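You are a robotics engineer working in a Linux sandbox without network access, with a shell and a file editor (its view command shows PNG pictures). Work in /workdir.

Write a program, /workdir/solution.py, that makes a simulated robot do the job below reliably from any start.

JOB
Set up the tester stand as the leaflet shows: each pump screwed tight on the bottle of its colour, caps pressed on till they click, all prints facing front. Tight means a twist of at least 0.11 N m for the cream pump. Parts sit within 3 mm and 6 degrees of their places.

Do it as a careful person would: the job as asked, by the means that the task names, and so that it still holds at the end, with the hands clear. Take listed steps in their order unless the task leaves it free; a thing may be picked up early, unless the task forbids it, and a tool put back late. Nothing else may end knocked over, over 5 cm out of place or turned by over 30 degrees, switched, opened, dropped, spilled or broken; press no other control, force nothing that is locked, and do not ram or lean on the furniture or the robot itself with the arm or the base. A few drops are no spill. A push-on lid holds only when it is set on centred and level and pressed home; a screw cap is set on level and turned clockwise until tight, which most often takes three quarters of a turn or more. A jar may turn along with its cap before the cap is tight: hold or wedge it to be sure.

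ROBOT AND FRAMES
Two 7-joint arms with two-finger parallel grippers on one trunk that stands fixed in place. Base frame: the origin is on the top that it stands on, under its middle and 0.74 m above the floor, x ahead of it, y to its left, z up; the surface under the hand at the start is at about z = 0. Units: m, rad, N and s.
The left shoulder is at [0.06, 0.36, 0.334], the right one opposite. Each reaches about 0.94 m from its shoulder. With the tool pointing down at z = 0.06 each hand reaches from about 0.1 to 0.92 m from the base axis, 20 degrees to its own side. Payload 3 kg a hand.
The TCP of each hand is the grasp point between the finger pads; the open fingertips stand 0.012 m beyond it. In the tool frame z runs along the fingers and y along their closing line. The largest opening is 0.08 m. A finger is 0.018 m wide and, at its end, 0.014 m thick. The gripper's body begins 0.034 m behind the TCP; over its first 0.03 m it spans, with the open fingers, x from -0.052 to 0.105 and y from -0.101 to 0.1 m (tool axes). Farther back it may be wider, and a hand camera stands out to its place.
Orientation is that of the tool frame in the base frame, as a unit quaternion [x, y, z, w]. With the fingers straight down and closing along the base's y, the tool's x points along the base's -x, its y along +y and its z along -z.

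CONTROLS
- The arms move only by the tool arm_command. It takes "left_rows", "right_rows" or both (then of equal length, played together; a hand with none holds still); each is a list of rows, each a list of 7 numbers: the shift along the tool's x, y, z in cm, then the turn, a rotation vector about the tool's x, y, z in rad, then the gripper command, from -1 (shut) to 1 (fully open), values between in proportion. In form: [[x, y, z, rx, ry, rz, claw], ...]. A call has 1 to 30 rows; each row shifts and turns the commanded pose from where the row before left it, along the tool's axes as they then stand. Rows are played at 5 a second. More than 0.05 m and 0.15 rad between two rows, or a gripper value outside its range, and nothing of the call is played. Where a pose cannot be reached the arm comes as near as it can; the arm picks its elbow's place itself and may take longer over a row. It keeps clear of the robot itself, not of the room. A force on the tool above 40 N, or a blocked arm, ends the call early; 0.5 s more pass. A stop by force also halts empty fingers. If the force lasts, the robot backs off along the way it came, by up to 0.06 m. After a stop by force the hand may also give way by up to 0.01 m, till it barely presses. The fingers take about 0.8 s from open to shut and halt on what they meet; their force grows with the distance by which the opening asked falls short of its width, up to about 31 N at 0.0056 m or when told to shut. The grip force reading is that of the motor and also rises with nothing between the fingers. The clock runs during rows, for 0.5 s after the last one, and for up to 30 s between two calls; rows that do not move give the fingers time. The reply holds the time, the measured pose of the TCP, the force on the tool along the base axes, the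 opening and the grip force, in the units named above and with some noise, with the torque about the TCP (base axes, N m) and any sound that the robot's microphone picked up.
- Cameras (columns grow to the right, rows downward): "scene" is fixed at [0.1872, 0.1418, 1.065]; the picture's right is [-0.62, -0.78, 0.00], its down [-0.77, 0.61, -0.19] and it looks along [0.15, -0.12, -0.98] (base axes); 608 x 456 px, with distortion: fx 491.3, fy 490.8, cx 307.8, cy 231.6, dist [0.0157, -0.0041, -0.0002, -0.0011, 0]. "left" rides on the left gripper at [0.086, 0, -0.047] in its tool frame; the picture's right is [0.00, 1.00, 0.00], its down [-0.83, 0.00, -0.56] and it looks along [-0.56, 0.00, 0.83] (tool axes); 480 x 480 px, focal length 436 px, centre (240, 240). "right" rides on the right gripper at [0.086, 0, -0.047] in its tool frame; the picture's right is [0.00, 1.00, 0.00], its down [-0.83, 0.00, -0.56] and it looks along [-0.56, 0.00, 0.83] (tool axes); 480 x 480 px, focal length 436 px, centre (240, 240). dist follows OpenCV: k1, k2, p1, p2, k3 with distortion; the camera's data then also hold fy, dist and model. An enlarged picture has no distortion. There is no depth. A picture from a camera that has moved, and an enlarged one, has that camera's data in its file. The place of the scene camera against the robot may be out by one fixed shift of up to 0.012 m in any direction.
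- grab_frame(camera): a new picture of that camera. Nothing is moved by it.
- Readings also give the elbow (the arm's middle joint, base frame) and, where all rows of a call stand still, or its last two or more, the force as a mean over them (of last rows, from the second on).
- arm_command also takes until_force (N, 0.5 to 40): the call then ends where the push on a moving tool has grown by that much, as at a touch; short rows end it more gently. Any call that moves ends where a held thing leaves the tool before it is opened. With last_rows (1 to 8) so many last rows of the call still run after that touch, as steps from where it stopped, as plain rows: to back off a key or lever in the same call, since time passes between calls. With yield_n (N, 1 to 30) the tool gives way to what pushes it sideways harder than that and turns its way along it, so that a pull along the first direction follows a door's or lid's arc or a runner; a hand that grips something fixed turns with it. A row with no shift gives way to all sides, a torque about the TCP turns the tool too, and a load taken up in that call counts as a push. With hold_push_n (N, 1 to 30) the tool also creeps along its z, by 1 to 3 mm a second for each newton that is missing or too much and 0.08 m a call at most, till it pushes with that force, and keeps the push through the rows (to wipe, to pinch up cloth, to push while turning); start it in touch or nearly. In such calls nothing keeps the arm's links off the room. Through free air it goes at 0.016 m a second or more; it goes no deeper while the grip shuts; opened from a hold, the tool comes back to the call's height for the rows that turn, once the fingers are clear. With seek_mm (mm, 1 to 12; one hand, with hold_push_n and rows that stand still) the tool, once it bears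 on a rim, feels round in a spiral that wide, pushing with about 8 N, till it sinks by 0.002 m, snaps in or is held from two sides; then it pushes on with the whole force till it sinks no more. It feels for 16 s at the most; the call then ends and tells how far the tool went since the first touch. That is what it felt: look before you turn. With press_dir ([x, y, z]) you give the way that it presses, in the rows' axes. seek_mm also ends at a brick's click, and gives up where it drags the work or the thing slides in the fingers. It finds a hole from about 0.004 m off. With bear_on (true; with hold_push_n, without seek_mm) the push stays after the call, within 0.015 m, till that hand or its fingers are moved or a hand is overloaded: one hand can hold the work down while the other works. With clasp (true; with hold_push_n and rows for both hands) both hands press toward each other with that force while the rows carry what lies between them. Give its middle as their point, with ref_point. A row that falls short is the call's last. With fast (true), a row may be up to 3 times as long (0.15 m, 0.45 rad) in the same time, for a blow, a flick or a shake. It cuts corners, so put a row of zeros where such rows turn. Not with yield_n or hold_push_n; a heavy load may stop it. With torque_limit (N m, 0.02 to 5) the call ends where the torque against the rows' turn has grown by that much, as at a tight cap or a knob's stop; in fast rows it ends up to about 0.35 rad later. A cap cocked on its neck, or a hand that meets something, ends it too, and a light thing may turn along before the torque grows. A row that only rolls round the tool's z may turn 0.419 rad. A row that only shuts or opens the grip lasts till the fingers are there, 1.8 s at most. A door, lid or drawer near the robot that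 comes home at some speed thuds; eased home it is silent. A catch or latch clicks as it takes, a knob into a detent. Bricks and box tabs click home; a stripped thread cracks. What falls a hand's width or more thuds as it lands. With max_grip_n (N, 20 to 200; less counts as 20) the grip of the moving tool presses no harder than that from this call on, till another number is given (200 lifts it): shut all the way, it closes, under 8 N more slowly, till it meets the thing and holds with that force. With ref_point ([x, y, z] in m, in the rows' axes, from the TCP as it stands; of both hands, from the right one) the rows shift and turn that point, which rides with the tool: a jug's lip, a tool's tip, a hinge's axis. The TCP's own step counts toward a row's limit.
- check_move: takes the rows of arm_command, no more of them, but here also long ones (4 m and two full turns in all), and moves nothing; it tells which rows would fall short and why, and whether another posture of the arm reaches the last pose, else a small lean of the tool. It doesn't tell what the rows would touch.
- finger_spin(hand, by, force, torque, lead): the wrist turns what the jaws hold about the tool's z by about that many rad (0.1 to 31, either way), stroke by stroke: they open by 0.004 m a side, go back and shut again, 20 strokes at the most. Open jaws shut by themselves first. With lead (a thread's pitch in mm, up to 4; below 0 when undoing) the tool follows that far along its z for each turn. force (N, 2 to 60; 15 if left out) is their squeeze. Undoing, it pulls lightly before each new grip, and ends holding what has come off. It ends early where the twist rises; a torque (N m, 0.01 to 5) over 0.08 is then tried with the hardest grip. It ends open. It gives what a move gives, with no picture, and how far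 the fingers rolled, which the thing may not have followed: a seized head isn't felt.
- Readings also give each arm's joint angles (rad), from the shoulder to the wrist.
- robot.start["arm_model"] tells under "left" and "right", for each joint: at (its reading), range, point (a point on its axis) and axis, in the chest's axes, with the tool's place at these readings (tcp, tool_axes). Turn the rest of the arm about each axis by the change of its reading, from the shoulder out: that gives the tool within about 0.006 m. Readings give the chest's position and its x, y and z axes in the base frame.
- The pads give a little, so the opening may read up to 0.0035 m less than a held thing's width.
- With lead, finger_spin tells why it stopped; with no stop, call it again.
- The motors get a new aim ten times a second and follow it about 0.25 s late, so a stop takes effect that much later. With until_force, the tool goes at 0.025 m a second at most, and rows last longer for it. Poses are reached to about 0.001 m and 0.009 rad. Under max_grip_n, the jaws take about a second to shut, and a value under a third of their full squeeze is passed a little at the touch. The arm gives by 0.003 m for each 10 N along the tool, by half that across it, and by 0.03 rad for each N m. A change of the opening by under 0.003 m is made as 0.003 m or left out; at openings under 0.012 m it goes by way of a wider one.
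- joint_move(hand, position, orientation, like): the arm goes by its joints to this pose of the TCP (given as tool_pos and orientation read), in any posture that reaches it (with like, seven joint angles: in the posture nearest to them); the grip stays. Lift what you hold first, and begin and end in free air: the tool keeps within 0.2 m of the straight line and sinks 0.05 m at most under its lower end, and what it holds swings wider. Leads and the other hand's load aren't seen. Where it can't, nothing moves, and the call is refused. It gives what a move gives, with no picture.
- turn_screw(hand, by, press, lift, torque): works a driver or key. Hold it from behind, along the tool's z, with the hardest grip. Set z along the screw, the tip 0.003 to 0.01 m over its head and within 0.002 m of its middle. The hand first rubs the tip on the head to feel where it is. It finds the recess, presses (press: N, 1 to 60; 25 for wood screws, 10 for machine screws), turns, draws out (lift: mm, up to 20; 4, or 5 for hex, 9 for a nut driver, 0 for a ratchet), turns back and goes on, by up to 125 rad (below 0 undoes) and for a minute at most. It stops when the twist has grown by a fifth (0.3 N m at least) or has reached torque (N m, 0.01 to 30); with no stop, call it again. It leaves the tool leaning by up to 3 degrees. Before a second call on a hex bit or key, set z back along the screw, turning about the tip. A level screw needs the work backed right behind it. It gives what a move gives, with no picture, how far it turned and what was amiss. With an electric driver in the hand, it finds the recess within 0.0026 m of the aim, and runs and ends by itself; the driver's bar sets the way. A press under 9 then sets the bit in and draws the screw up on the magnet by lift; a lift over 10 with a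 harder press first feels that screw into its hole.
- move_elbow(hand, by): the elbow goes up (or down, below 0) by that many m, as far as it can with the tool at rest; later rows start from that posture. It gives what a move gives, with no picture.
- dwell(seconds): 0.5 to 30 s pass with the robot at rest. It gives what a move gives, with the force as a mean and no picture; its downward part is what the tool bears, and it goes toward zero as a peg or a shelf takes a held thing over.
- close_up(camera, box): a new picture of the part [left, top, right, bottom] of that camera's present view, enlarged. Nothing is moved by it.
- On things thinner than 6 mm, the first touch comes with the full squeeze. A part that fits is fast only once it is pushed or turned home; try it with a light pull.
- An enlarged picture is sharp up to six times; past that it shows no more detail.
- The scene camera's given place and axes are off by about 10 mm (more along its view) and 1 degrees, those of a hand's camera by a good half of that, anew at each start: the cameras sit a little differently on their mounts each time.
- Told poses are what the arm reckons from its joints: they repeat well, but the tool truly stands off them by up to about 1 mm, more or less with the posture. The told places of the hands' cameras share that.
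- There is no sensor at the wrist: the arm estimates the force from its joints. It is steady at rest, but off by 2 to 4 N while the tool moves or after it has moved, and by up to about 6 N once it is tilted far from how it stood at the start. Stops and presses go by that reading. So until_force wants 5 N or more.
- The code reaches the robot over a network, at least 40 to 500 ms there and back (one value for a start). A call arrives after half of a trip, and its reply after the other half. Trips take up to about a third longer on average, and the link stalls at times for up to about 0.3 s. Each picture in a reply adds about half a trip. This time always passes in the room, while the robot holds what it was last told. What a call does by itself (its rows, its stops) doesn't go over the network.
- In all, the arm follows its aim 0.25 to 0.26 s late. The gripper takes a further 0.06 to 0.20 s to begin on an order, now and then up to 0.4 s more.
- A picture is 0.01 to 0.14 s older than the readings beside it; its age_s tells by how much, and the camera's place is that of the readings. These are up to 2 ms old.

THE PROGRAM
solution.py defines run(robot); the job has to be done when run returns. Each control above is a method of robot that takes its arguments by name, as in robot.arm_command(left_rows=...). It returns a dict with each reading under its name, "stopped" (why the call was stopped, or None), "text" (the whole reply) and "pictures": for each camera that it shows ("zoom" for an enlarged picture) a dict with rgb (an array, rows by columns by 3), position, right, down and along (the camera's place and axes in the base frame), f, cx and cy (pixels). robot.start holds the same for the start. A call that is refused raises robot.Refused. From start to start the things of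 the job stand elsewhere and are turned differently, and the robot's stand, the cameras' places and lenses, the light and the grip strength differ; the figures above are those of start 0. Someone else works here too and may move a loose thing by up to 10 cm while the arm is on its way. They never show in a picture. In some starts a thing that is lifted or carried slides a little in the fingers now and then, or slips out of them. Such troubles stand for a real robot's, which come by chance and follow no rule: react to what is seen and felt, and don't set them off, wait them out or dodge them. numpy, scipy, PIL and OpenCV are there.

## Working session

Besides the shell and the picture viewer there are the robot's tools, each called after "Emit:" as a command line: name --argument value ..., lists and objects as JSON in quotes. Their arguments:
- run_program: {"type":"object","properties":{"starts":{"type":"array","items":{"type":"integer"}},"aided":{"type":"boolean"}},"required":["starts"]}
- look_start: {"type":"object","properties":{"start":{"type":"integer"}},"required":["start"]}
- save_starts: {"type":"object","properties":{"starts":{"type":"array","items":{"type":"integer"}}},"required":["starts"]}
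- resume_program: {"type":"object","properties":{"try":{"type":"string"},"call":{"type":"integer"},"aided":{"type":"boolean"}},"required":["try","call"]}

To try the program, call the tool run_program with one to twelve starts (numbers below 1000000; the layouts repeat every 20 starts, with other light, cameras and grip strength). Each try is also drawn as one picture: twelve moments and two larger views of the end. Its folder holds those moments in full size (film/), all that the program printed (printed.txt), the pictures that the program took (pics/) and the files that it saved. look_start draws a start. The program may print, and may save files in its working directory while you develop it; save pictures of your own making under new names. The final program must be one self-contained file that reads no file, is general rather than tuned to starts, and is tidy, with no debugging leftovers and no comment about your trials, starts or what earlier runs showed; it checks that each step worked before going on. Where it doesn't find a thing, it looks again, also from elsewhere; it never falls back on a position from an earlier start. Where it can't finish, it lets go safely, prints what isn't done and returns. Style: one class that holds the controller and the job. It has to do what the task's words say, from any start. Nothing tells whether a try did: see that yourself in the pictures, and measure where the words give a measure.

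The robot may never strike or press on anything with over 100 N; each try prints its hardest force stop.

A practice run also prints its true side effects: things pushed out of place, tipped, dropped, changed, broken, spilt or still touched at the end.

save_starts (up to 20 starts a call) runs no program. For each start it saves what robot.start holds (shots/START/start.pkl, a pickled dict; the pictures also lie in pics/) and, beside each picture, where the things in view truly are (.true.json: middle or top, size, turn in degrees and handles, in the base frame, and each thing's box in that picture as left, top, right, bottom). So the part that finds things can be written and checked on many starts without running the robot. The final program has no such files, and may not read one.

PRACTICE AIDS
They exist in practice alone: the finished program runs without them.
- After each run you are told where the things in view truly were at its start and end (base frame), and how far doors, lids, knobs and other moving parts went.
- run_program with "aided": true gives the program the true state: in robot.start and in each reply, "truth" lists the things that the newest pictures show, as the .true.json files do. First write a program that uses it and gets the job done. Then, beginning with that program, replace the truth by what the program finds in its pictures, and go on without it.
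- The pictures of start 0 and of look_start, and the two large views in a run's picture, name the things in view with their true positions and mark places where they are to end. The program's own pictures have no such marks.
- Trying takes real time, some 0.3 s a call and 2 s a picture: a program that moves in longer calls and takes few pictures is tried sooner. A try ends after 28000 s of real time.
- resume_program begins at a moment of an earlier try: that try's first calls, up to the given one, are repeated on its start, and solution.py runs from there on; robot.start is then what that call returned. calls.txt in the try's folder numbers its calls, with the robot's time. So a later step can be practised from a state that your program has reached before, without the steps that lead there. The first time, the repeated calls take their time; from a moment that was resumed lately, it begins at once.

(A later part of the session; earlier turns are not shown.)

```bash
cd /workdir && cp solution.py solution_031.py && cat src/30_vision.py
```

```text
    # Pictures

    def view_of(self, picture, camera):
        """A picture with its camera's data, in colours relative to the table's."""
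        rgb = cv2.GaussianBlur(np.asarray(picture["rgb"], np.float32), (0, 0), 0.6)
        told = shift(*picture["position"])
        told[:3, :3] = Rotation.from_matrix(
            np.array([picture["right"], picture["down"], picture["along"]]).T).as_matrix()
        return Record(camera=camera, told=told, error=np.eye(4), raw=rgb, masks={},
                      balls=POLE,
                      focal=np.array([picture["f"], picture.get("fy", picture["f"])]),
                      centre=np.array([picture["cx"], picture["cy"]]) - 0.5,
                      lens=np.array(picture.get("dist", np.zeros(5)), float),
                      size=np.array(rgb.shape[1::-1]))

    def snapshot(self, camera):
        """A new picture, with balls round the robot as it then stood."""
        view = self.view_of(self.call("grab_frame", camera=camera)["pictures"][camera], camera)
        for arm in self.arms.values():
            centres, radii = self.arm_balls(arm, self.posture(arm), self.hand_balls(self.width(arm)))
            radii += np.where(np.arange(len(radii)) < len(arm.radii), -0.012, 0.0025)
            view.balls = np.vstack([view.balls, np.column_stack([centres, radii])])
        return view

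    def robot_depths(self, view):
        """How far off the robot itself stands in each pixel."""
        if "robot" not in view.masks:
            view.masks["robot"] = np.full(view.size[::-1], 9, np.float32)
            pixels, depths = self.project(view, view.balls[:, :3])
            for index in np.argsort(-depths):
                radius, depth = view.balls[index, 3], depths[index]
                if depth > radius + 0.01:
                    cv2.circle(view.masks["robot"], tuple(map(int, pixels[index])),
                               int(radius * view.focal[0] / depth), float(depth), -1)
        return view.masks["robot"]

    def eye(self, view):
        return view.told @ self.mount[view.camera] @ view.error

    def project(self, view, points):
        """Pixels and depths of points of the base frame."""
        eye = self.eye(view)
        seen = (points - eye[:3, 3]) @ eye[:3, :3]
        flat = seen[..., :2] / np.maximum(seen[..., 2:], 0.01)
        square = np.minimum((flat ** 2).sum(-1, keepdims=True), 1.0)
        flat = flat * (1 + square * (view.lens[0] + square * view.lens[1]))
        return flat * view.focal + view.centre, seen[..., 2]

    def point_at(self, view, pixels, height):
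        """Where the rays through these pixels meet a level plane."""
        eye = self.eye(view)
        flat = (np.asarray(pixels, float) - view.centre) / view.focal
        flat = flat / (1 + view.lens[0] * (flat ** 2).sum(-1, keepdims=True))
        rays = np.concatenate([flat, np.ones_like(flat[..., :1])], -1) @ eye[:3, :3].T
        return eye[:3, 3] + rays * (height - eye[2, 3]) / np.minimum(rays[..., 2:], -0.05)

    @staticmethod
    def sample(image, pixels):
        if not len(pixels):
            return np.zeros(pixels.shape[:-1] + image.shape[2:])
        places = pixels.reshape(len(pixels), -1, 2).astype(np.float32)
        values = cv2.remap(image, places, None, cv2.INTER_LINEAR, borderMode=cv2.BORDER_REPLICATE)
        return values.reshape(pixels.shape[:-1] + image.shape[2:])

    @staticmethod
    def chroma(rgb):
        """Redness, yellowness and brightness."""
        red, green, blue = np.moveaxis(rgb, -1, 0)
        total = red + green + blue
        scale = 1.5 / (total + 0.2)
        return (red - green) * scale, ((red + green) / 2 - blue) * 1.15 * scale, total / 3

    def balance(self, views):
        """Learns the colour that the table has in a camera: the commonest warm one."""
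        rgb = np.concatenate([view.raw[::4, ::4].reshape(-1, 3) for view in views])
        red, yellow, bright = self.chroma(rgb / 150)
        warm = (bright > 0.45) & (bright < 1.55) & (yellow > 0.05)
        counts, reds, yellows = np.histogram2d(
            red[warm], yellow[warm], [np.arange(-0.1, 0.2, 0.004), np.arange(0, 0.32, 0.004)])
        counts = cv2.GaussianBlur(counts, (0, 0), 2)
        peaks = np.argwhere((counts == cv2.dilate(counts, np.ones((7, 7))))
                            & (counts > 0.3 * counts.max()))
        row, column = peaks[peaks[:, 1].argmax()]
        table = warm & (np.hypot(red - reds[row] - 0.002, yellow - yellows[column] - 0.002) < 0.02)
        self.table_colour[views[0].camera] = np.median(rgb[table], 0)
        for view in views:
            view.masks = {}

    def mask(self, view, colour):
        """How much each pixel has this colour, from 0 to 255."""
        if colour not in view.masks:
            red, yellow, bright = self.chroma(
                cv2.GaussianBlur(view.raw, (0, 0), 0.8) / self.table_colour[view.camera].astype(np.float32))
            warmth, across = 0.55 * red + 0.83 * yellow, red - 0.68 * yellow
            shares = {
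                "green": ramp(-red, 0.05, 0.14) * ramp(yellow, -0.08, -0.03),
                "pink": ramp(across, 0.05, 0.14) * ramp(red, 0.04, 0.1),
                "orange": ramp(warmth, 0.22, 0.34) * ramp(red, 0.11, 0.17),
                "yellow": ramp(-across, 0.045, 0.085) * ramp(red, -0.05, -0.02),
                "wood": ramp(warmth, 0.08, 0.16) * ramp(-warmth, -0.42, -0.34) * ramp(-abs(across), -0.07, -0.04),
                "teal": ramp(-red, 0.045, 0.075) * ramp(-yellow, 0.06, 0.1) * ramp(bright, 0.4, 0.5),
                "white": ramp(-yellow, 0.02, 0.05) * ramp(-abs(red + 0.015), -0.05, -0.035) * ramp(bright, 0.4, 0.55),
                "slate": np.maximum(ramp(-yellow, 0.04, 0.08) * ramp(-bright, -1.1, -0.9), ramp(-bright, -0.2, -0.12)),
            }
            view.masks.update({name: (255 * share).astype(np.uint8) for name, share in shares.items()})
        return view.masks[colour]

    def share(self, view, colour, pixels):
        return self.sample(self.mask(view, colour), pixels) / 255

    def tone(self, view, pixels):
        """The colours at some pixels, relative to the table's."""
        return self.sample(view.raw, pixels) / self.table_colour[view.camera]

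    # Fitting models to pictures

    @staticmethod
    def behind(eye, points, boxes, grow):
        """Which points have one of the boxes between them and the eye."""
        way = eye - points
        way = np.where(abs(way) < 1e-9, 1e-9, way)[:, None]
        near = (boxes[:, 0] - grow - points[:, None]) / way
        far = (boxes[:, 1] + grow - points[:, None]) / way
        enter, leave = np.minimum(near, far).max(-1), np.maximum(near, far).min(-1)
        return ((enter < leave) & (leave > 0) & (enter < 1)).any(1)

    def visible(self, view, points, thing):
        """Which points lie in the picture, not hidden by the robot or by other things."""
        pixels, depth = self.project(view, points)
        shown = (depth > 0.03) & ((pixels > 4) & (pixels < view.size - 5)).all(1)
        column, row = np.clip(pixels, 0, view.size - 1).astype(int).T
        shown &= self.robot_depths(view)[row, column] > depth - 0.012
        eye = self.eye(view)[:3, 3]
        for other in self.things.values():
            if other is not thing and other.pose is not None and shown.any():
                local = apply(inverse(other.pose), np.vstack([eye, points]))
                lifted = local[1:] + unit(local[0] - local[1:]) * 0.004
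                shown &= ~self.behind(local[0], lifted, other.shape.boxes, 0.0007)
        return shown

    def in_front(self, view, pose, hull):
        """The part of a convex piece that lies before the camera."""
        ahead = self.project(view, apply(pose, hull))[1][:, None] - 0.025
        front = ahead[:, 0] > 0
        part = ahead[front, None] / (ahead[front, None] - ahead[~front])
        cuts = hull[front, None] + part * (hull[~front] - hull[front, None])
        return np.vstack([hull[front], cuts.reshape(-1, 3)])

    def outline(self, view, thing, pose, coloured=False):
        """Visible points on the outline of a thing or of its coloured part, with outward
        normals in the picture."""
        points, normals, polygons = [], [], []
        for hull in thing.shape.patches if coloured else thing.shape.hulls:
            if coloured and thing.colour == "white":  # lower down it takes on the table's colour
                hull = hull[(hull - thing.shape.middle) @ pose[2, :3] > -MM]
            hull = self.in_front(view, pose, hull)
            if len(hull) < 4:
                return np.zeros((0, 3)), np.zeros((0, 2))
            pixels, depth = self.project(view, apply(pose, hull))
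            ring = cv2.convexHull(pixels.astype(np.float32), returnPoints=False)[:, 0]
            ring = np.append(ring, ring[0])
            sides = np.diff(pixels[ring], axis=0)
            outward = unit(sides[:, ::-1] * [1, -1])
            arc = np.append(0, np.cumsum(length(sides) + 1e-6))
            step = max(3.0, thing.shape.size / 50 * view.focal[0] / depth.mean())
            where = np.interp(np.arange(step / 2, arc[-1], step), arc, np.arange(len(arc)))
            side = where.astype(int)
            points.append(hull[ring[side]] + (where - side)[:, None]
                          * (hull[ring[side + 1]] - hull[ring[side]]))
            normals.append(outward[side])
            polygons.append((outward, (outward * pixels[ring[:-1]]).sum(1)))
        owner = np.repeat(np.arange(len(points)), [len(part) for part in points])
        points, normals = np.concatenate(points), np.concatenate(normals)
        eye = apply(inverse(pose), self.eye(view)[None, :3, 3])[0]
        keep = ~self.behind(eye, points, thing.shape.shades, 0.0)
        points = apply(pose, points)
        pixels = self.project(view, points)[0] + normals
        for index, (outward, offset) in enumerate(polygons):
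            keep &= (owner == index) | ((pixels @ outward.T - offset).max(1) > 1)
        keep &= self.visible(view, points, thing)
        return points[keep], normals[keep]

    def inner_lines(self, view, thing, pose):
        """Visible points on the lines within a thing's outline, with their normals."""
        points, ways, facing = np.moveaxis(thing.shape.lines, 1, 0)
        eye = apply(inverse(pose), self.eye(view)[None, :3, 3])[0]
        keep = (unit(eye - points) * facing).sum(1) > 0.2
        keep &= ~self.behind(eye, points, thing.shape.boxes, -0.0003)
        ahead, points = apply(pose, points + ways * MM), apply(pose, points)
        keep &= self.visible(view, points, thing)
        along = self.project(view, ahead[keep])[0] - self.project(view, points[keep])[0]
        return points[keep], unit(along[:, ::-1] * [1, -1])

    @staticmethod
    def crossings(pixels, normals, steps):
        """Pixels across each edge, in three rows along it."""
        along = normals[:, None, None, ::-1] * [1, -1] * np.array([-2, 0, 2])[:, None]
        return pixels[:, None, None] + normals[:, None, None] * steps[:, None, None] + along

    def colour_steps(self, view, colour, pixels, normals, reach):
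        """How far outward the colour ends at each point, and how clearly."""
        width = int(np.clip(reach / 3, 2, 6))
        steps = np.arange(-int(reach) - width, int(reach) + width) + 0.5
        profile = self.share(view, colour, self.crossings(pixels, normals, steps)).mean(2)
        total = np.cumsum(np.pad(profile, ((0, 0), (1, 0))), 1)
        drop = (2 * total[:, width:-width] - total[:, :-2 * width] - total[:, 2 * width:]) / width
        offsets = np.arange(-int(reach), int(reach) + 1)
        best = (drop * np.exp(-0.3 * (offsets / reach) ** 2)).argmax(1)
        return offsets[best], ramp(drop[np.arange(len(best)), best], 0.2, 0.6)

    def sharp_edges(self, view, pixels, normals, reach):
        """The nearest edge at each point to a fraction of a pixel, and how clear it is."""
        steps = np.arange(-reach - 1, reach + 1.1, 0.5)
        profile = self.tone(view, self.crossings(pixels, normals, steps)).mean(2)
        slope = length(profile[:, 2:] - profile[:, :-2])
        before, peak, after = slope[:, :-2], slope[:, 1:-1], slope[:, 2:]
        steps = steps[2:-2]
        worth = np.sqrt(peak) * (peak >= before) * (peak >= after) * np.exp(-0.5 * (steps / reach) ** 2)
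        best = np.arange(len(worth)), worth.argmax(1)
        bend = np.minimum(before[best] - 2 * peak[best] + after[best], -1e-9)
        offsets = steps[best[1]] + np.clip(0.25 * (before[best] - after[best]) / bend, -0.25, 0.25)
        return offsets, ramp(peak[best], 0.008, 0.03) * (worth[best] > 0)

    def edge_errors(self, view, thing, pose, reach):
        """Model points, how they move the picture's edges, and how far off they are (m).
        A reach above 0 looks that far for the end of the thing's colour, one below 0 for a
        sharp edge; 0 takes the sharp edges close by, with those inside the outline."""
        points, normals = self.outline(view, thing, pose, reach > 0)
        if not reach:
            points, normals = map(np.concatenate, zip((points, normals),
                                                      self.inner_lines(view, thing, pose)))
        if len(points) < 6:
            return None
        pixels, depth = self.project(view, points)
        pixel = depth / view.focal[0]
        if reach > 0:
            offsets, clear = self.colour_steps(view, thing.colour, pixels, normals, max(3, reach / pixel.mean()))
            spread = np.maximum(pixel, reach / 3)
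        else:
            offsets, clear = self.sharp_edges(view, pixels, normals,
                                              np.clip(round((-reach or 0.0008) / pixel.mean()), 2, 8))
            spread = np.hypot(0.4 * pixel, 0.00015)
        inward = -(normals * (pixels - view.centre) / view.focal).sum(1)
        return points, np.column_stack([normals, inward]), offsets * pixel, spread, clear

    def fit(self, thing, views, pose, freedom, reaches, origin=None, calibrate=False):
        """Moves a pose till the model lies on the pictures' edges. freedom tells how far it
        may shift and turn (m, rad): about its middle, or in the frame origin. With
        calibrate, the camera's place on its mount and the arm's error in each picture are
        fitted as well."""
        axes = np.eye(3) if origin is None else origin[:3, :3]
        if calibrate:
            freedom = np.concatenate([freedom, MOUNT_ERROR, *[ARM_ERROR] * len(views)])
        stiffness, moved = 1 / np.square([*freedom, EDGE_ERROR]), np.zeros(len(freedom) + 1)
        for reach in reaches:
            pivot = apply(pose, thing.shape.middle[None])[0] if origin is None else origin[:3, 3]
            rows = []
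            for view in views:
                found = self.edge_errors(view, thing, pose, reach)
                if found is None:
                    continue
                points, push, error, spread, clear = found
                eye = self.eye(view)
                way, seen = push @ eye[:3, :3].T, (points - eye[:3, 3]) @ eye[:3, :3]
< truncated lines 266-329 >
...pose is not None else ():
                pixels, depth = self.project(view, apply(other.pose, hull))
                if depth.min() > 0.03:
                    cv2.fillConvexPoly(mask, cv2.convexHull(pixels.astype(np.int32)), 0)
        mask = cv2.morphologyEx(mask, cv2.MORPH_OPEN, np.ones((3, 3), np.uint8))
        mask = cv2.morphologyEx(mask, cv2.MORPH_CLOSE, np.ones((7, 7), np.uint8))
        _, _, stats, centres = cv2.connectedComponentsWithStats(mask)
        places = self.point_at(view, centres[1:], height)
        depths = self.project(view, places)[1]
        share = stats[1:, cv2.CC_STAT_AREA] * (depths / view.focal[0]) ** 2 / thing.shape.area
        keep = (share > 0.2) & (share < 3) & (length(places[:, :2]) < 1.1)
        keep &= self.visible(view, places, thing) & (self.room_gaps(places, 0.0, [thing]) > 0.002)
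        return [(min(part, 1 / part), view, pixel) for part, pixel in zip(share[keep], centres[1:][keep])]

    def guesses(self, thing, views, level):
        """Sets of poses that a thing may have at one place, the likelier places first. It lies
        at this level over the table."""
        holder, places = HOLDERS.get(thing.kind, (None, ()))
        if holder and self.things[holder].pose is not None and not level:
            yield [self.things[holder].pose @ place for place in places]
        if thing.last_seen is not None and thing.seat is not None and not level:
            yield [self.first_rest(thing)]
        rests = [shift(z=level) @ resting(thing.shape, up) for up in thing.shape.rests]
        heights = [apply(rest, thing.shape.middle[None])[0, 2] for rest in rests]
        found = [blob for view in views if rests for blob in self.blobs(thing, view, heights[0])]
        for _, view, pixel in sorted(found, key=lambda blob: -blob[0])[:10]:
            reach, poses = min(thing.shape.size / 8, 0.025), []
            asides = [np.zeros(3), *(circle(50, 0, 6) if thing is self.stand else ())]
            for rest, height in zip(rests, heights):
                place = self.point_at(view, pixel, height) * [1, 1, 0]
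                yaws = np.linspace(0, 2 * np.pi, thing.shape.turns if upright(rest) else 9, endpoint=False)
                fits = [self.fit(thing, [view], frame(place + aside, yaw * UP) @ rest, LOOSE,
                                 (reach, reach / 2, reach / 3)) for aside, yaw in product(asides, yaws)]
                poses += sorted(fits, key=lambda pose: -self.credit(thing, [view], pose, reach / 4))[:1 + len(asides)]
            yield poses

    def credit(self, thing, views, pose, slack=0.002):
        """The support of a pose, less where little of it shows."""
        share, count = self.support(thing, views, pose, slack)
        return share * count / (count + 10)

    def merit(self, thing, views, pose):
        """How well a pose agrees with both the colours and the edges, from 0 to 1."""
        return (self.credit(thing, views, pose) + self.snugness(thing, views, pose, EDGE_ERROR)) / 2

    def refined(self, thing, views, pose, freedom=NEAR):
        """A pose fitted from up to a centimetre off. The card can only lean in its slot."""
        if thing.kind != "card":
            return self.fit(thing, views, pose, freedom, (0.008, 0.005, 0.003, -0.002, 0, 0))
        fits = [self.fit(thing, views, pose @ spin(x=lean), LEANING, (-0.002, -0.0015, -0.001, 0, 0), pose)
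                for lean in np.linspace(-2.5, 2.5, 5) * DEGREE]
        return max(fits, key=lambda fit: self.snugness(thing, views, fit, EDGE_ERROR))

    def has_room(self, thing, pose):
        """Whether a thing in this pose sits in its seat, or its core keeps out of all other things."""
        low, high = thing.shape.boxes[0]
        core = (low + high) / 2 + 0.35 * (high - low) * np.array(list(product((-1, 0, 1), repeat=3)))
        return self.in_place(thing, pose) or self.room_gaps(apply(pose, core), 0.0, [thing], floor=0).min() > 0

    def best_views(self, thing, views, pose):
        """The few pictures that show most of a thing; a corner alone fits many things."""
        return sorted(views, key=lambda view: -len(self.outline(view, thing, pose)[0]))[:3]

    def locate(self, thing, views):
        """Looks for a thing all over some pictures; tells whether it was found. Once it has
        been lost, it may have either end up, or lie askew on something."""
        best, found, thing.pose, lost = 0.0, None, None, thing.last_seen is not None
        for level in (0, 0.008, 0.025):
            for poses in self.guesses(thing, views, level):
                for pose in poses:
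                    some = self.best_views(thing, views, pose)
                    for reach in (0.02, 0.015, 0.01, 0.006) if level else ():
                        pose = self.fit(thing, some, pose, ASKEW, (reach, reach))
                    pose = self.refined(thing, some, pose, ASKEW if level else NEAR)
                    merit = self.merit(thing, some, pose) - 0.05 * (not upright(pose)) - 0.1 * (level > 0)
                    if merit > best and self.credit(thing, some, pose) > 0.42 and self.has_room(thing, pose):
                        best, found = merit, pose
                if best > 0.75:
                    break
            if best > 0.65 or not lost:
                break
        thing.pose = found if best > 0.52 * lost else None
        thing.votes = np.array([0.0 if lost or upright(twin) else -10.0 for twin in thing.shape.twins])
        return thing.pose is not None

    def confirm(self, thing, views):
        """Refines a thing's pose where it was last seen; tells whether it is still there.
        The card's place is that of its rest, which shows from all sides."""
        pose, rest = thing.pose, self.things["rest"]
        if thing.kind == "card" and rest.pose is not None and length((pose - rest.pose)[:3, 3]) < 0.03:
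            if not self.confirm(rest, views):
                return False
            pose = rest.pose @ HOLDERS["card"][1][0] @ spin(z=np.pi * (pose[:3, 0] @ rest.pose[:3, 0] < 0))
        fitted = self.refined(thing, views, pose)
        there = self.credit(thing, views, fitted) > (0.15 if self.snugness(thing, views, fitted, EDGE_ERROR) > 0.45 else 0.4)
        if there:
            thing.pose = pose if thing.kind == "card" else fitted
        return there

    def read_mark(self, thing, views):
        """Turns a thing's pose into the twin of it whose print or opening the pictures show."""
        if thing.kind in MARKS:
            twins = thing.shape.twins
            thing.votes += [sum(self.mark_shows(thing, view, thing.pose @ twin) for view in views) for twin in twins]
            best = thing.votes.argmax()
            thing.pose, thing.votes = thing.pose @ twins[best], thing.votes[np.arange(len(twins)) ^ best]

    @staticmethod
    def certainty(thing):
        return thing.votes[0] - thing.votes[1:].max(initial=-10)

    def mark_shows(self, thing, view, pose):
        """Up to 1 where the mark shows as the pose has it, down to -1 where it does not."""
        points, normal = apply(pose, MARKS[thing.kind][0]), pose[:3, :3] @ MARKS[thing.kind][1]
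        way = self.eye(view)[:3, 3] - points.mean(0)
        facing = unit(way) @ normal
        shown = self.visible(view, points, thing)
        if facing < 0.2 or shown.mean() < 0.5:
            return 0.0
        pixels = self.project(view, points)[0]
        tones = self.tone(view, pixels)
        if thing.kind == "bottle":  # a white label
            label = np.median(tones[shown], 0)
            marked = ramp(label.min() / label.max(), 0.65, 0.85)
        elif thing.kind == "cap":  # a dark hollow within the rim
            edge, hollow = np.median(tones[:, 1].reshape(2, -1), axis=1)
            marked = ramp(1 - hollow / edge, 0.08, 0.25)
        elif thing.kind == "block":  # fine lettering in the upper rows alone
            rows = tones[:, 1].reshape(-1, 6)
            fine, coarse = (gaussian_filter1d(rows, blur, axis=0) for blur in (0.8, 4))
            ink = (abs(fine - coarse) / coarse)[shown.reshape(-1, 6).mean(1) > 0.4]
            marked = ramp(np.median(ink[:, 3:]) - np.median(ink[:, :3]), 0.012, 0.03)
        else:  # a coloured band
            marked = ramp(self.share(view, thing.colour, pixels[shown]).mean(), 0.1, 0.4)
        return (2 * marked - 1) * shown.mean() * ramp(facing * 0.3 / length(way), 0.12, 0.6)

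    # Looking about

    def viewpoint(self, arms, target, distance, headings=None, leans=(0, 20, 34), thing=None):
        """The easiest arm and posture from which a camera sees a point, or None. The camera
        looks toward a heading (rad), leaning from straight down (degrees)."""
        headings = np.arange(0, 360, 30) * DEGREE if headings is None else headings
        choices = []
        for heading, lean in product(headings, np.array(leans) * DEGREE):
            eye = target - distance * np.array([np.sin(lean) * np.cos(heading),
                                                np.sin(lean) * np.sin(heading), -np.cos(lean)])
            pose = shift(*eye) @ pointing(heading, lean - CAMERA_PITCH) @ shift(*-CAMERA_PLACE)
            sight = np.linspace(target + 0.05 * unit(eye - target), eye, 14)
            hidden = (self.room_gaps(sight, 0.0, [thing]) < 0.012).any()
            for arm in arms:
                carried = self.carried_by(arm)
                other = self.other(arm)
                if min(self.hand_gaps(pose[None], carried)) > 0.02:
                    found = self.best_posture(arm, [pose], carried,
                                              partner=None if other.load else self.parking(other))
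                    if found:
                        choices.append((found[0] + 3 * hidden + 0.6 * (arm is not self.active), arm, found[1]))
        return min(choices, key=lambda choice: choice[0])[1:] if choices else None

    def look_at(self, target, distance, arms=None, **options):
        """A list with a picture of a point from a hand's camera; empty if none can see it."""
        for _ in range(2):
            found = self.viewpoint(arms or self.arms.values(), target, distance, **options)
            if found:
                with suppress(NoWay):
                    self.take_turn(*found)
                    return [self.snapshot(found[0].hand)]
        return []

    def find_stand(self):
        """Finds the stand in the scene camera; else the arms draw in, and their cameras help."""
        stand, best, found = self.stand, 0.45, None
        for reach, inward in ((None, 0), (0.36, 0), (0.3, 60), (0.3, 100)):
            for arm in self.arms.values() if reach else ():
                place = arm.base + unit((self.tool(arm)[:3, 3] - arm.base) * [1, 1, 0]) * reach + 0.38 * UP
                self.glide(arm, shift(*place) @ pointing(-np.sign(arm.base[1]) * inward * DEGREE))
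            for camera in ("scene", *HANDS) if reach else ("scene",):
                views = [self.snapshot(camera)]
                self.balance(views)
                if self.locate(stand, views):
                    shown = self.visible(views[0], apply(stand.pose, stand.shape.corners), stand).mean()
                    merit = self.merit(stand, views, stand.pose) * ramp(shown, 0.2, 0.7)
                    best, found = max((best, found), (merit, stand.pose), key=lambda fit: fit[0])
            if best > 0.58:
                break
        stand.pose = found
        if found is None:
            raise Setback("the stand was not found")
        self.furnish()

    def furnish(self):
        """Tells from the stand's pose where the furniture is and where each part belongs."""
        if self.stand.pose[:2, 1] @ self.stand.pose[:2, 3] < 0:
            self.stand.pose = self.stand.pose @ spin(z=np.pi)
        self.things["room"].pose = self.stand.pose
        self.things["leaflet"].pose = self.stand.pose @ frame((0, 0.228, 0.14), (-29 * DEGREE, 0, 0))
        seats = {"block": (0, -54, 12), "card": (0, 60, 12)}
        for number, (colour, x) in enumerate(zip(COLOURS, (-85, 0, 85)), 1):
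            seats.update({f"{colour} bottle": (x, 0, 12), f"{colour} pump": (x, 0, 94), f"cap {number}": (x, 0, 111)})
        for name, place in seats.items():
            self.things[name].seat = self.stand.pose @ shift(*np.array(place) * MM)

    def calibrate(self, arm):
        """Learns how a hand's camera sits on its mount, from views of the stand."""
        middle = self.stand.pose[:3, 3]
        outward = np.arctan2(*(middle - arm.base)[1::-1])
        views, self.mount[arm.hand] = [], np.eye(4)
        for heading, leans, distance, ahead, aside in (
                (-100, (10, 25), 0.38, 0, 0.08), (-35, (35, 25), 0.45, 0, -0.1), (0, (-5, 5), 0.33, -0.05, 0),
                (0, (20, 10), 0.5, 0.1, 0), (35, (35, 25), 0.38, 0, 0.08), (100, (10, 25), 0.38, 0, -0.08)):
            heading = outward + heading * DEGREE
            target = middle + (spin(z=heading) @ shift(ahead, aside))[:3, 3]
            views += self.look_at(target, distance, [arm], leans=leans, thing=self.stand,
                                  headings=heading + np.array([-15, 0, 15]) * DEGREE)
        if len(views) < 3:
            raise Setback(f"the {arm.hand} camera cannot be brought over the stand")
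        self.balance(views)
        pose = self.stand.pose
        for reaches in ((0.04, 0.03, 0.02, 0.012, 0.008, 0.005, 0.003), (-0.004, -0.003, -0.002, -0.002, 0, 0, 0, 0)):
            pose = self.fit(self.stand, views, pose, (0.03, 0.03, 1e-6, 1e-6, 1e-6, 0.1), reaches,
                            calibrate=True)
            self.balance(views)
        if self.credit(self.stand, views, pose) < 0.5:
            raise Setback(f"the {arm.hand} camera does not see the stand where it should")
        self.stand.pose = pose
        self.furnish()
        return views

    def missing(self):
        return [thing for thing in self.things.values() if thing.colour and thing.pose is None]

    def take_stock(self, views):
        """Looks for the missing things, and measures them once all that hides them is known."""
        for thing in [thing for thing in self.missing() if self.locate(thing, views)]:
            self.confirm(thing, views)
            self.read_mark(thing, views)

    def survey(self, views=()):
        """Looks over the table, and again from elsewhere while something is missing."""
        views = list(views)
        spots = [(-0.22, 0.08), (-0.46, 0.06), (-0.42, -0.16), (-0.15, -0.2),
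                 (0.12, -0.22), (0.4, -0.18), (0.32, 0.08)]
        wider = [(0.55, 0.05), (0.2, 0.15), (0, -0.3), (-0.1, 0.1), (-0.3, -0.05), (-0.6, -0.1), (-0.6, 0.2)]
        for leans, spots in (((0, 15), spots), ((25, 35), wider), ((35, 45), spots)):
            for x, y in spots:
                views += self.look_at((self.stand.pose @ shift(x, y))[:3, 3], 0.44, leans=leans)
            self.take_stock(views)
            if not self.missing():
                return
```

```bash
cd /workdir && cat dev.py r_full.py r_chaos.py ld.py rv.py mkres.py | head -230
```

```text
import pickle, time, traceback, sys
np.set_printoptions(precision=4, suppress=True, linewidth=170)
TRUE_NAME = {"bottle": "hand cream bottle", "pump": "cream pump", "cap": "dust cap", "block": "price block",
             "card": "poster card", "rack": "pump rack", "rest": "card rest"}
TRUE_MID = {"bottle": .0475, "pump": -.01, "cap": .0145, "block": .013, "card": .09, "rack": .037, "rest": .016}
class Dev(TesterStandJob):
    def __init__(self, robot):
        super().__init__(robot); self.log = []; self.calls = []; self.n = 0; self.truth = []; self.t0 = time.time(); self.cpu = time.process_time()
    def say(self, *a):
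        print(f"[{self.n} {self.readings['time']:.0f}s]", *a); self.note(*a)
    def note(self, *a):
        print(f"[{self.n} {self.readings['time']:.0f}s p{len(self.log)}]", *a, file=open("notes.txt", "a"))
    def back_out(self):
        self.note("SETBACK", sys.exc_info()[1]); super().back_out()
    def call(self, control, **k):
        try:
            return super().call(control, **k)
        except self.robot.Refused as e:
            self.calls.append(dict(n=self.n, control=control, hand=k.get("hand"), by="REFUSED", k=k, before=self.posture(self.arms[k.get("hand", "left")]), p=len(self.log), state=self.state(), reply={a: b for a, b in self.readings.items() if a not in ("pictures", "truth", "text", "arm_model")}))
            self.note("REFUSED", control, str(e)[:200]); raise
    def heard_reply(self, control, k, reply):
        self.n += 1; self.reply = reply
        hand = k.get("hand") or next((h for h in HANDS if f"{h}_rows" in k), None)
        if hand and "time" in reply:
            by = "<".join(f.name for f in traceback.extract_stack()[::-1] if f.name not in ("heard_reply", "f", "call", "play"))[:45]
            self.calls.append(dict(n=self.n, control=control, hand=hand, by=by, k=k, before=self.posture(self.arms[hand]), p=len(self.log), reply={a: b for a, b in reply.items() if a not in ("pictures", "truth", "text")}))
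            print(self.n, f"{reply['time']:.0f}s p{len(self.log)}", hand[0], control[:5], by, reply[f"{hand}_tool_pos"], "F", reply[f"{hand}_contact_force"], "w", reply[f"{hand}_gripper_width"], (reply["stopped"] or "")[:90], reply.get("heard") or "", file=open("moves.txt", "a"))
        if reply.get("stopped") and not ("until_force" in k and "as much as was asked" in reply["stopped"]):
            (self.note if control == "finger_spin" or "seek_mm" in k else self.say)("STOP", control, reply["stopped"][:130])
        if "seek_mm" in k: self.note("SEEK", reply["stopped"], {a: b for a, b in reply.items() if not a.startswith(("left", "right", "chest")) and a not in ("pictures", "truth", "text", "stopped")})
        if reply.get("heard"): (self.note if reply["heard"] == "snap" else self.say)("heard", reply["heard"])
        if control == "grab_frame": self.truth = reply.get("truth") or []
    def snapshot(self, camera):
        v = super().snapshot(camera); pic = self.reply["pictures"][camera]
        self.log.append(dict(n=self.n, cam=camera, by=sys._getframe(1).f_code.co_name + "<" + sys._getframe(2).f_code.co_name,
            pic={**pic, "rgb": cv2.imencode(".png", np.asarray(pic["rgb"]))[1].tobytes()}, truth=self.truth,
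            readings={k: x for k, x in self.readings.items() if k not in ("pictures", "text", "truth", "arm_model")}, state=self.state()))
        v.truth = self.truth
        return v
    def measure_load(self, arm, base):
        firm = arm.firm_grasp; th = arm.load
        seen = super().measure_load(arm, base); d = inverse(firm) @ arm.grasp
        self.note("   load", len(self.log) - 1, th.name, "SLID" if firm is not arm.firm_grasp else "", (d[:3, 3] / MM).round(1), (turn_of(d) / DEGREE).round(1), self.err(th), "base", ((seen - base.pose)[:2, 3] / MM).round(1))
        return seen
    def attempt(self, step):
        super().attempt(step); th = step.thing
        if th.stage >= step.stage: self.note("done", step.aim, self.active and self.active.hand, self.err(th), [t.name for t in self.missing()] or "")
    def locate(self, thing, views):
        ok = super().locate(thing, views)
        if thing.last_seen is not None: self.note("   locate", thing.name, ok and (f"up {thing.pose[2, :3].round(2)} merit {self.merit(thing, views, thing.pose):.2f}", self.err(thing)))
        return ok
    def take(self, thing, arm, grasp, way):
        self.note("   take", thing.name, arm.hand, "up", thing.pose[2, :3].round(2), "grasp", (grasp[:3, 3] / MM).round(), grasp[:3, 2].round(2), f"cost {way.cost:.1f} top {way.top:.3f} votes", thing.votes.round(1))
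        super().take(thing, arm, grasp, way)
    def set_down(self, arm, way):
        self.say("   set_down", arm.load.name, way.spot[:3, 3], way.spot[2, :3].round(2)); super().set_down(arm, way)
    def state(self):
        return dict(mount=dict(self.mount), table=dict(self.table_colour),
                    things={k: (t.pose, t.stage, None if t.votes is None else t.votes.copy(), t.last_seen) for k, t in self.things.items()},
                    arms={h: (a.load and a.load.name, a.grasp, a.opening) for h, a in self.arms.items()})
    def err(self, thing, truth=None):
        c = [t for t in (self.truth if truth is None else truth) if t["name"] == TRUE_NAME.get(thing.kind)]
        if not c or thing.pose is None: return ""
        mid = (thing.pose @ shift(z=TRUE_MID[thing.kind]))[:3, 3]
        t = min(c, key=lambda t: length(mid - t["centre"]))
        dy = (yaw_of(thing.pose) / DEGREE - t["yaw"] + 180) % 360 - 180
        return f"err {np.round((mid - t['centre']) / MM, 1)}" + (f" yaw {dy:.1f}" if thing.kind in ("bottle", "block", "card", "rack", "rest") else "") + f" tilt {tilt_of(thing.pose) / DEGREE:.1f}/{t['tilt']}"
    def save(self):
        pickle.dump(dict(log=self.log, calls=self.calls, end=self.state(), start={k: v for k, v in self.robot.start.items() if k != "pictures"} | {"pictures": {"scene": {"position": self.robot.start["pictures"]["scene"]["position"]}}}), open("log.pkl", "wb"))
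        self.say(f"real {time.time() - self.t0:.0f}s cpu {time.process_time() - self.cpu:.0f}s pictures {len(self.log)}")
class Spy:
    def __init__(self, robot): self.r = robot; self.start = robot.start; self.Refused = robot.Refused; self.job = None
    def __getattr__(self, name):
        def f(**k):
            reply = getattr(self.r, name)(**k); self.job.heard_reply(name, k, reply); return reply
        return f
def make(robot, cls=Dev):
    spy = Spy(robot); spy.job = cls(spy); return spy.job
def run(robot):
    j = make(robot)
    try:
        j.say("LEFT", j.work())
    except Exception:
        traceback.print_exc(file=sys.stdout)
    finally:
        j.save()
class Chaos(Dev):
    def drop(self, arm, how):
        th = arm.load; arm.load = None; where = self.middle(th); self.dropped.add(th.name)
        self.set_fingers(arm, self.width(arm) + 0.03); self.play(arm, [np.zeros(6)] * 3); self.lose(th)
        self.say("DROP", th.name, how, "from", apply(inverse(self.stand.pose), where[None])[0].round(2))
        raise Setback("dropped")
    def due(self, th):
        return th.name not in self.dropped and th.name in self.fate
    def lift(self, arm, way):
        if self.due(arm.load) and self.fate[arm.load.name] < 0.35:
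            self.glide(arm, shift(*way.rise * self.rng.uniform(0.5, 1) * way.top) @ self.tool(arm), 0.012)
            arm.load.pose = self.tool(arm) @ inverse(arm.grasp); self.drop(arm, "lift")
        super().lift(arm, way)
    def hover(self, arm, seat, base):
        th = arm.load
        if self.due(th):
            way = self.way_in(th, seat, base, arm, arm.grasp)
            if way:
                other = self.other(arm); self.travel(other, self.parking(other))
                path = [self.posture(arm)] + self.route(arm, way.posture); u = self.rng.uniform(0.3, 1) * (len(path) - 1); k = int(u)
                self.travel(arm, path[k] + (path[k + 1] - path[k]) * (u - k)); self.drop(arm, "way")
        return super().hover(arm, seat, base)
    def drag(self, thing, arm, posture, poses):
        self.say("   drag", thing.name, arm.hand, [apply(inverse(self.stand.pose), q[None, :3, 3])[0].round(2).tolist() for q in poses[1:3]]); super().drag(thing, arm, posture, poses)
    def work(self):
        steps = self.steps()
        for _ in range(200):
            undone = [s for s in steps if s.thing.stage < s.stage and s.tries < 5 and not getattr(s.thing, "dead", 0)]
            if not undone: break
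            self.attempt(undone[0])
            s = undone[0]
            if s.thing.stage < s.stage and s.tries >= 5:
                self.say("GAVE UP", s.aim); s.thing.dead = 1
                if s.thing is self.stand: break
                with suppress(Setback): self.put_back()
                c = s.thing.colour
                if s.thing.kind == "bottle": self.things[f"{c} pump"].dead = 1
                if s.thing.kind in ("bottle", "pump"): self.things[f"cap {COLOURS.index(c) + 1}"].dead = 1
        self.withdraw()
        return [s.aim for s in steps if s.thing.stage < s.stage]
def run(robot):
    j = make(robot, Chaos); j.rng = np.random.default_rng(int(abs(robot.start["pictures"]["scene"]["position"][0]) * 1e5)); j.dropped = set()
    j.fate = {n: j.rng.random() for n, t in j.things.items() if t.kind in ("bottle", "cap", "block") or t.kind == "pump" and j.rng.random() < 0.25}
    try:
        j.say("LEFT", j.work())
    except Exception:
        traceback.print_exc(file=sys.stdout)
    finally:
        j.save()
import pickle,time,lg,glob,json,sys
exec(''.join(open(f).read() for f in sorted(glob.glob('src/[1-8]*.py'))))
np.set_printoptions(precision=4,suppress=True,linewidth=170)
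class Fake:
    class Refused(Exception): pass
    def __init__(s,start): s.start=start
    def grab_frame(s,camera): return {'pictures':{camera:s.start['pictures'][camera]}}
def job(s): return TesterStandJob(Fake(pickle.load(open(f'shots/{s}/start.pkl','rb'))))
def show(j,v,things=None,sc=1,poses=None):
    im=cv2.resize(np.clip(v.raw,0,255).astype(np.uint8),None,fx=sc,fy=sc,interpolation=cv2.INTER_CUBIC)
    for k,th in enumerate(things or j.things.values()):
        pose=th.pose if poses is None else poses[k]
        if pose is None or not th.colour: continue
        for P,col in((j.outline(v,th,pose)[0],(255,0,0)),(j.inner_lines(v,th,pose)[0],(0,80,255))):
            for u in (j.project(v,P)[0]+.5)*sc-.5: cv2.circle(im,(int(u[0]*16),int(u[1]*16)),12,col,-1,cv2.LINE_AA,4)
    return im
exec(open('dev.py').read())
class Replay:
    """R=Replay('011_start0'); v=R.view(i) restores the job's state at picture i"""
    def __init__(s,run):
        s.d=pickle.load(open(f'runs/{run}/log.pkl','rb')); s.log=s.d['log']; s.fake=Fake(s.d['start']); s.j=Dev(s.fake); s.j.readings=s.log[0]['readings']
    def restore(s,st):
        j=s.j; j.mount=dict(st['mount']); j.table_colour=dict(st['table'])
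        for k,(p,pl,fr,*ls) in st['things'].items():
            if k in j.things: t=j.things[k]; t.pose,t.stage,t.last_seen=p,int(pl),(ls or [None])[0]; t.votes=fr.copy() if isinstance(fr,np.ndarray) else np.array([fr or 0.,0,-10,-10][:len(t.shape.twins)])
        if j.stand.pose is not None: j.furnish()
        for h,(l,g,o) in st['arms'].items(): a=j.arms[h]; a.load,a.grasp,a.opening=j.things[l] if l else None,g,o; a.firm_grasp=g
    def view(s,i,restore=True):
        e=s.log[i]; j=s.j
        if restore: s.restore(e['state'])
        j.readings=e['readings']; j.truth=e['truth']
        pic={**e['pic'],'rgb':cv2.imdecode(np.frombuffer(e['pic']['rgb'],np.uint8),1)}
        s.fake.grab_frame=lambda camera:{'pictures':{camera:pic}}
        v=TesterStandJob.snapshot(j,e['cam']); v.truth=e['truth']; return v
    def index(s): return ' '.join(f"{i}:{e['n']}{e['cam'][0]}:{e['by']}" for i,e in enumerate(s.log))
# rv.py RUN ncols scale idx..   (overlay = the state just after that picture was used)
from ld import *
R=Replay(sys.argv[1])
if len(sys.argv)<3: print(R.index()); sys.exit()
ims=[]; idx=[int(i)%len(R.log) for i in sys.argv[4:]]
for i in idx:
    v=R.view(i); nxt=R.log[i+1]['state'] if i+1<len(R.log) else R.d['end']
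    held=[a.load for a in R.j.arms.values() if a.load]; R.restore(nxt)
    for a in R.j.arms.values():
        if a.load and a.load in held: a.load.pose=R.j.tool(a)@inverse(a.grasp)
        elif a.load: a.load.pose=R.log[i]['state']['things'][a.load.name][0]
    ims.append(show(R.j,v))
lg.mont(ims,'pics/a.png',int(sys.argv[2]),float(sys.argv[3]),[f"{i} n{R.log[i]['n']} {R.log[i]['by']}" for i in idx])
# mkres.py RUN PICINDEX|end tail.py : builds solution.py with the job's state at that picture baked in
import pickle,sys,base64,zlib,subprocess
run,i,tail=sys.argv[1:4]
d=pickle.load(open(f'runs/{run}/log.pkl','rb')); st=d['end'] if i=='end' else d['log'][int(i)]['state']
start={k:v for k,v in d['start'].items() if k not in('truth','text')}
blob=base64.b64encode(zlib.compress(pickle.dumps((start,st)))).decode()
open('res_tmp.py','w').write(f'''
def revive(robot):
    import base64, zlib
    start, st = pickle.loads(zlib.decompress(base64.b64decode("{blob}")))
    spy = Spy(robot); spy.start = start; j = spy.job = Dev(spy)
    j.mount = dict(st['mount']); j.table_colour = dict(st['table'])
    for k, (p, stage, votes, seen) in st['things'].items():
        t = j.things[k]; t.pose, t.stage, t.votes, t.last_seen = p, stage, votes, seen
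    j.furnish(); j.floor = 0.0
    j.call("dwell", seconds=0.5)
    for h, (l, g, o) in st['arms'].items():
        a = j.arms[h]; a.load, a.grasp, a.opening, a.firm_grasp, a.held_width = j.things[l] if l else None, g, o, g, j.width(a)
    return j
''')
subprocess.run(['./build.sh','dev.py','res_tmp.py',tail])
```

```bash
cd /workdir && sed -n 262,332p src/30_vision.py; ls runs/031_start2069 runs/031_start2069/film; ls runs/031_start2069/pics | tail -3; ls runs/031_start2061/pics | tail -3; ls -la runs/030*/log.pkl
```

```text
                    continue
                points, push, error, spread, clear = found
                eye = self.eye(view)
                way, seen = push @ eye[:3, :3].T, (points - eye[:3, 3]) @ eye[:3, :3]
                slopes = [way @ axes, np.cross(points - pivot, way) @ axes]
                if calibrate:
                    own = -np.column_stack([push, np.cross(seen, push)])
                    slopes += [own] + [own * (other is view) for other in views]
                weight = clear * min(1, 60 / len(points))
                rows.append(np.column_stack([error, spread, weight, *slopes, np.ones(len(points))]))
            if not rows:
                continue
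            rows = np.concatenate(rows)
            (error, spread, clear), slopes = rows[:, :3].T, rows[:, 3:]
            step = np.zeros(len(moved))
            for looseness in (4, 2, 1.5, 1.5, 1.5):
                weight = clear / (spread ** 2 + ((error - slopes @ step) / looseness) ** 2)
                step = np.linalg.solve((slopes.T * weight) @ slopes + np.diag(stiffness),
                                       (slopes.T * weight) @ error - stiffness * moved)
            moved[:-1] += step[:-1]
            pose = frame(pivot + axes @ step[:3], axes @ step[3:6]) @ shift(*-pivot) @ pose
            if calibrate:
                mount, *errors = (frame(*part) for part in step[6:-1].reshape(-1, 2, 3))
                self.mount[views[0].camera] = self.mount[views[0].camera] @ mount
                for view, error in zip(views, errors):
                    view.error = view.error @ error
        return pose

    def snugness(self, thing, views, pose, slack=0.0):
        """The share of a model's edges that lie right on edges in the pictures."""
        scores = []
        for *_, error, spread, clear in filter(None, (self.edge_errors(view, thing, pose, 0) for view in views)):
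            error = error - np.clip(np.median(error), -EDGE_ERROR, EDGE_ERROR)
            scores.append(clear * np.exp(-(error / (2 * spread + slack)) ** 2))
        return sum(map(sum, scores)) / (sum(map(len, scores)) + 5)

    def refit(self, thing, views, freedom=(0.002, 0.002, 1e-6, 1e-6, 1e-6, 0.004)):
        """The pose, within a few millimetres of the known one, that fits some pictures best."""
        fits = [self.fit(thing, views, shift(x, y) @ thing.pose, freedom, (-0.0015, -0.001, 0, 0))
                for x, y in product((0, -0.002, 0.002), repeat=2)]
        return max(fits, key=lambda pose: self.snugness(thing, views, pose)
                   * np.exp(-(length(pose[:3, 3] - thing.pose[:3, 3]) / 0.007) ** 2))

    def support(self, thing, views, pose, slack=0.002):
        """The share of the outline where the thing's colour ends, and how many points show.
        The card has no one colour, so any sharp edge counts for it."""
        total = count = 0
        for view in views:
            points, normals = self.outline(view, thing, pose, thing.kind != "card")
            if len(points):
                pixels, depth = self.project(view, points)
                step = normals * np.maximum(2.0, slack * view.focal[0] / depth)[:, None]
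                if thing.kind == "card":
                    offsets, clear = self.sharp_edges(view, pixels, normals, 4)
                    total += (clear * (abs(offsets) < 1.5)).sum()
                else:
                    deep, inside, outside = (self.share(view, thing.colour, pixels + way * step) for way in (-2, -1, 1))
                    total += (np.maximum(deep, inside) - outside).sum()
                count += len(points)
        return total / max(count, 1), count

    # Finding things

    def blobs(self, thing, view, height):
        """Pixels where a patch of the thing's colour and size shows, with how well its size fits."""
        mask = ((self.mask(view, thing.colour) > 127) & (self.robot_depths(view) > 5)).astype(np.uint8)
        for other in self.things.values():
            for hull in other.shape.hulls if other is not thing and other.pose is not None else ():
                pixels, depth = self.project(view, apply(other.pose, hull))
                if depth.min() > 0.03:
                    cv2.fillConvexPoly(mask, cv2.convexHull(pixels.astype(np.int32)), 0)
runs/031_start2069:
calls.txt
film
film.png
pics
printed.txt
solution.py

runs/031_start2069/film:
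00_0s.png
01_49s.png
02_132s.png
03_194s.png
04_320s.png
05_490s.png
06_777s.png
07_1010s.png
08_1248s.png
09_1459s.png
10_1801s.png
11_2176s.png
994_left.png
998_left.json
998_left.png
266_left.png
268_left.json
268_left.png
-rw-r--r-- 1 agent agent 26389251 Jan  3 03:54 runs/030_start2042/log.pkl
```

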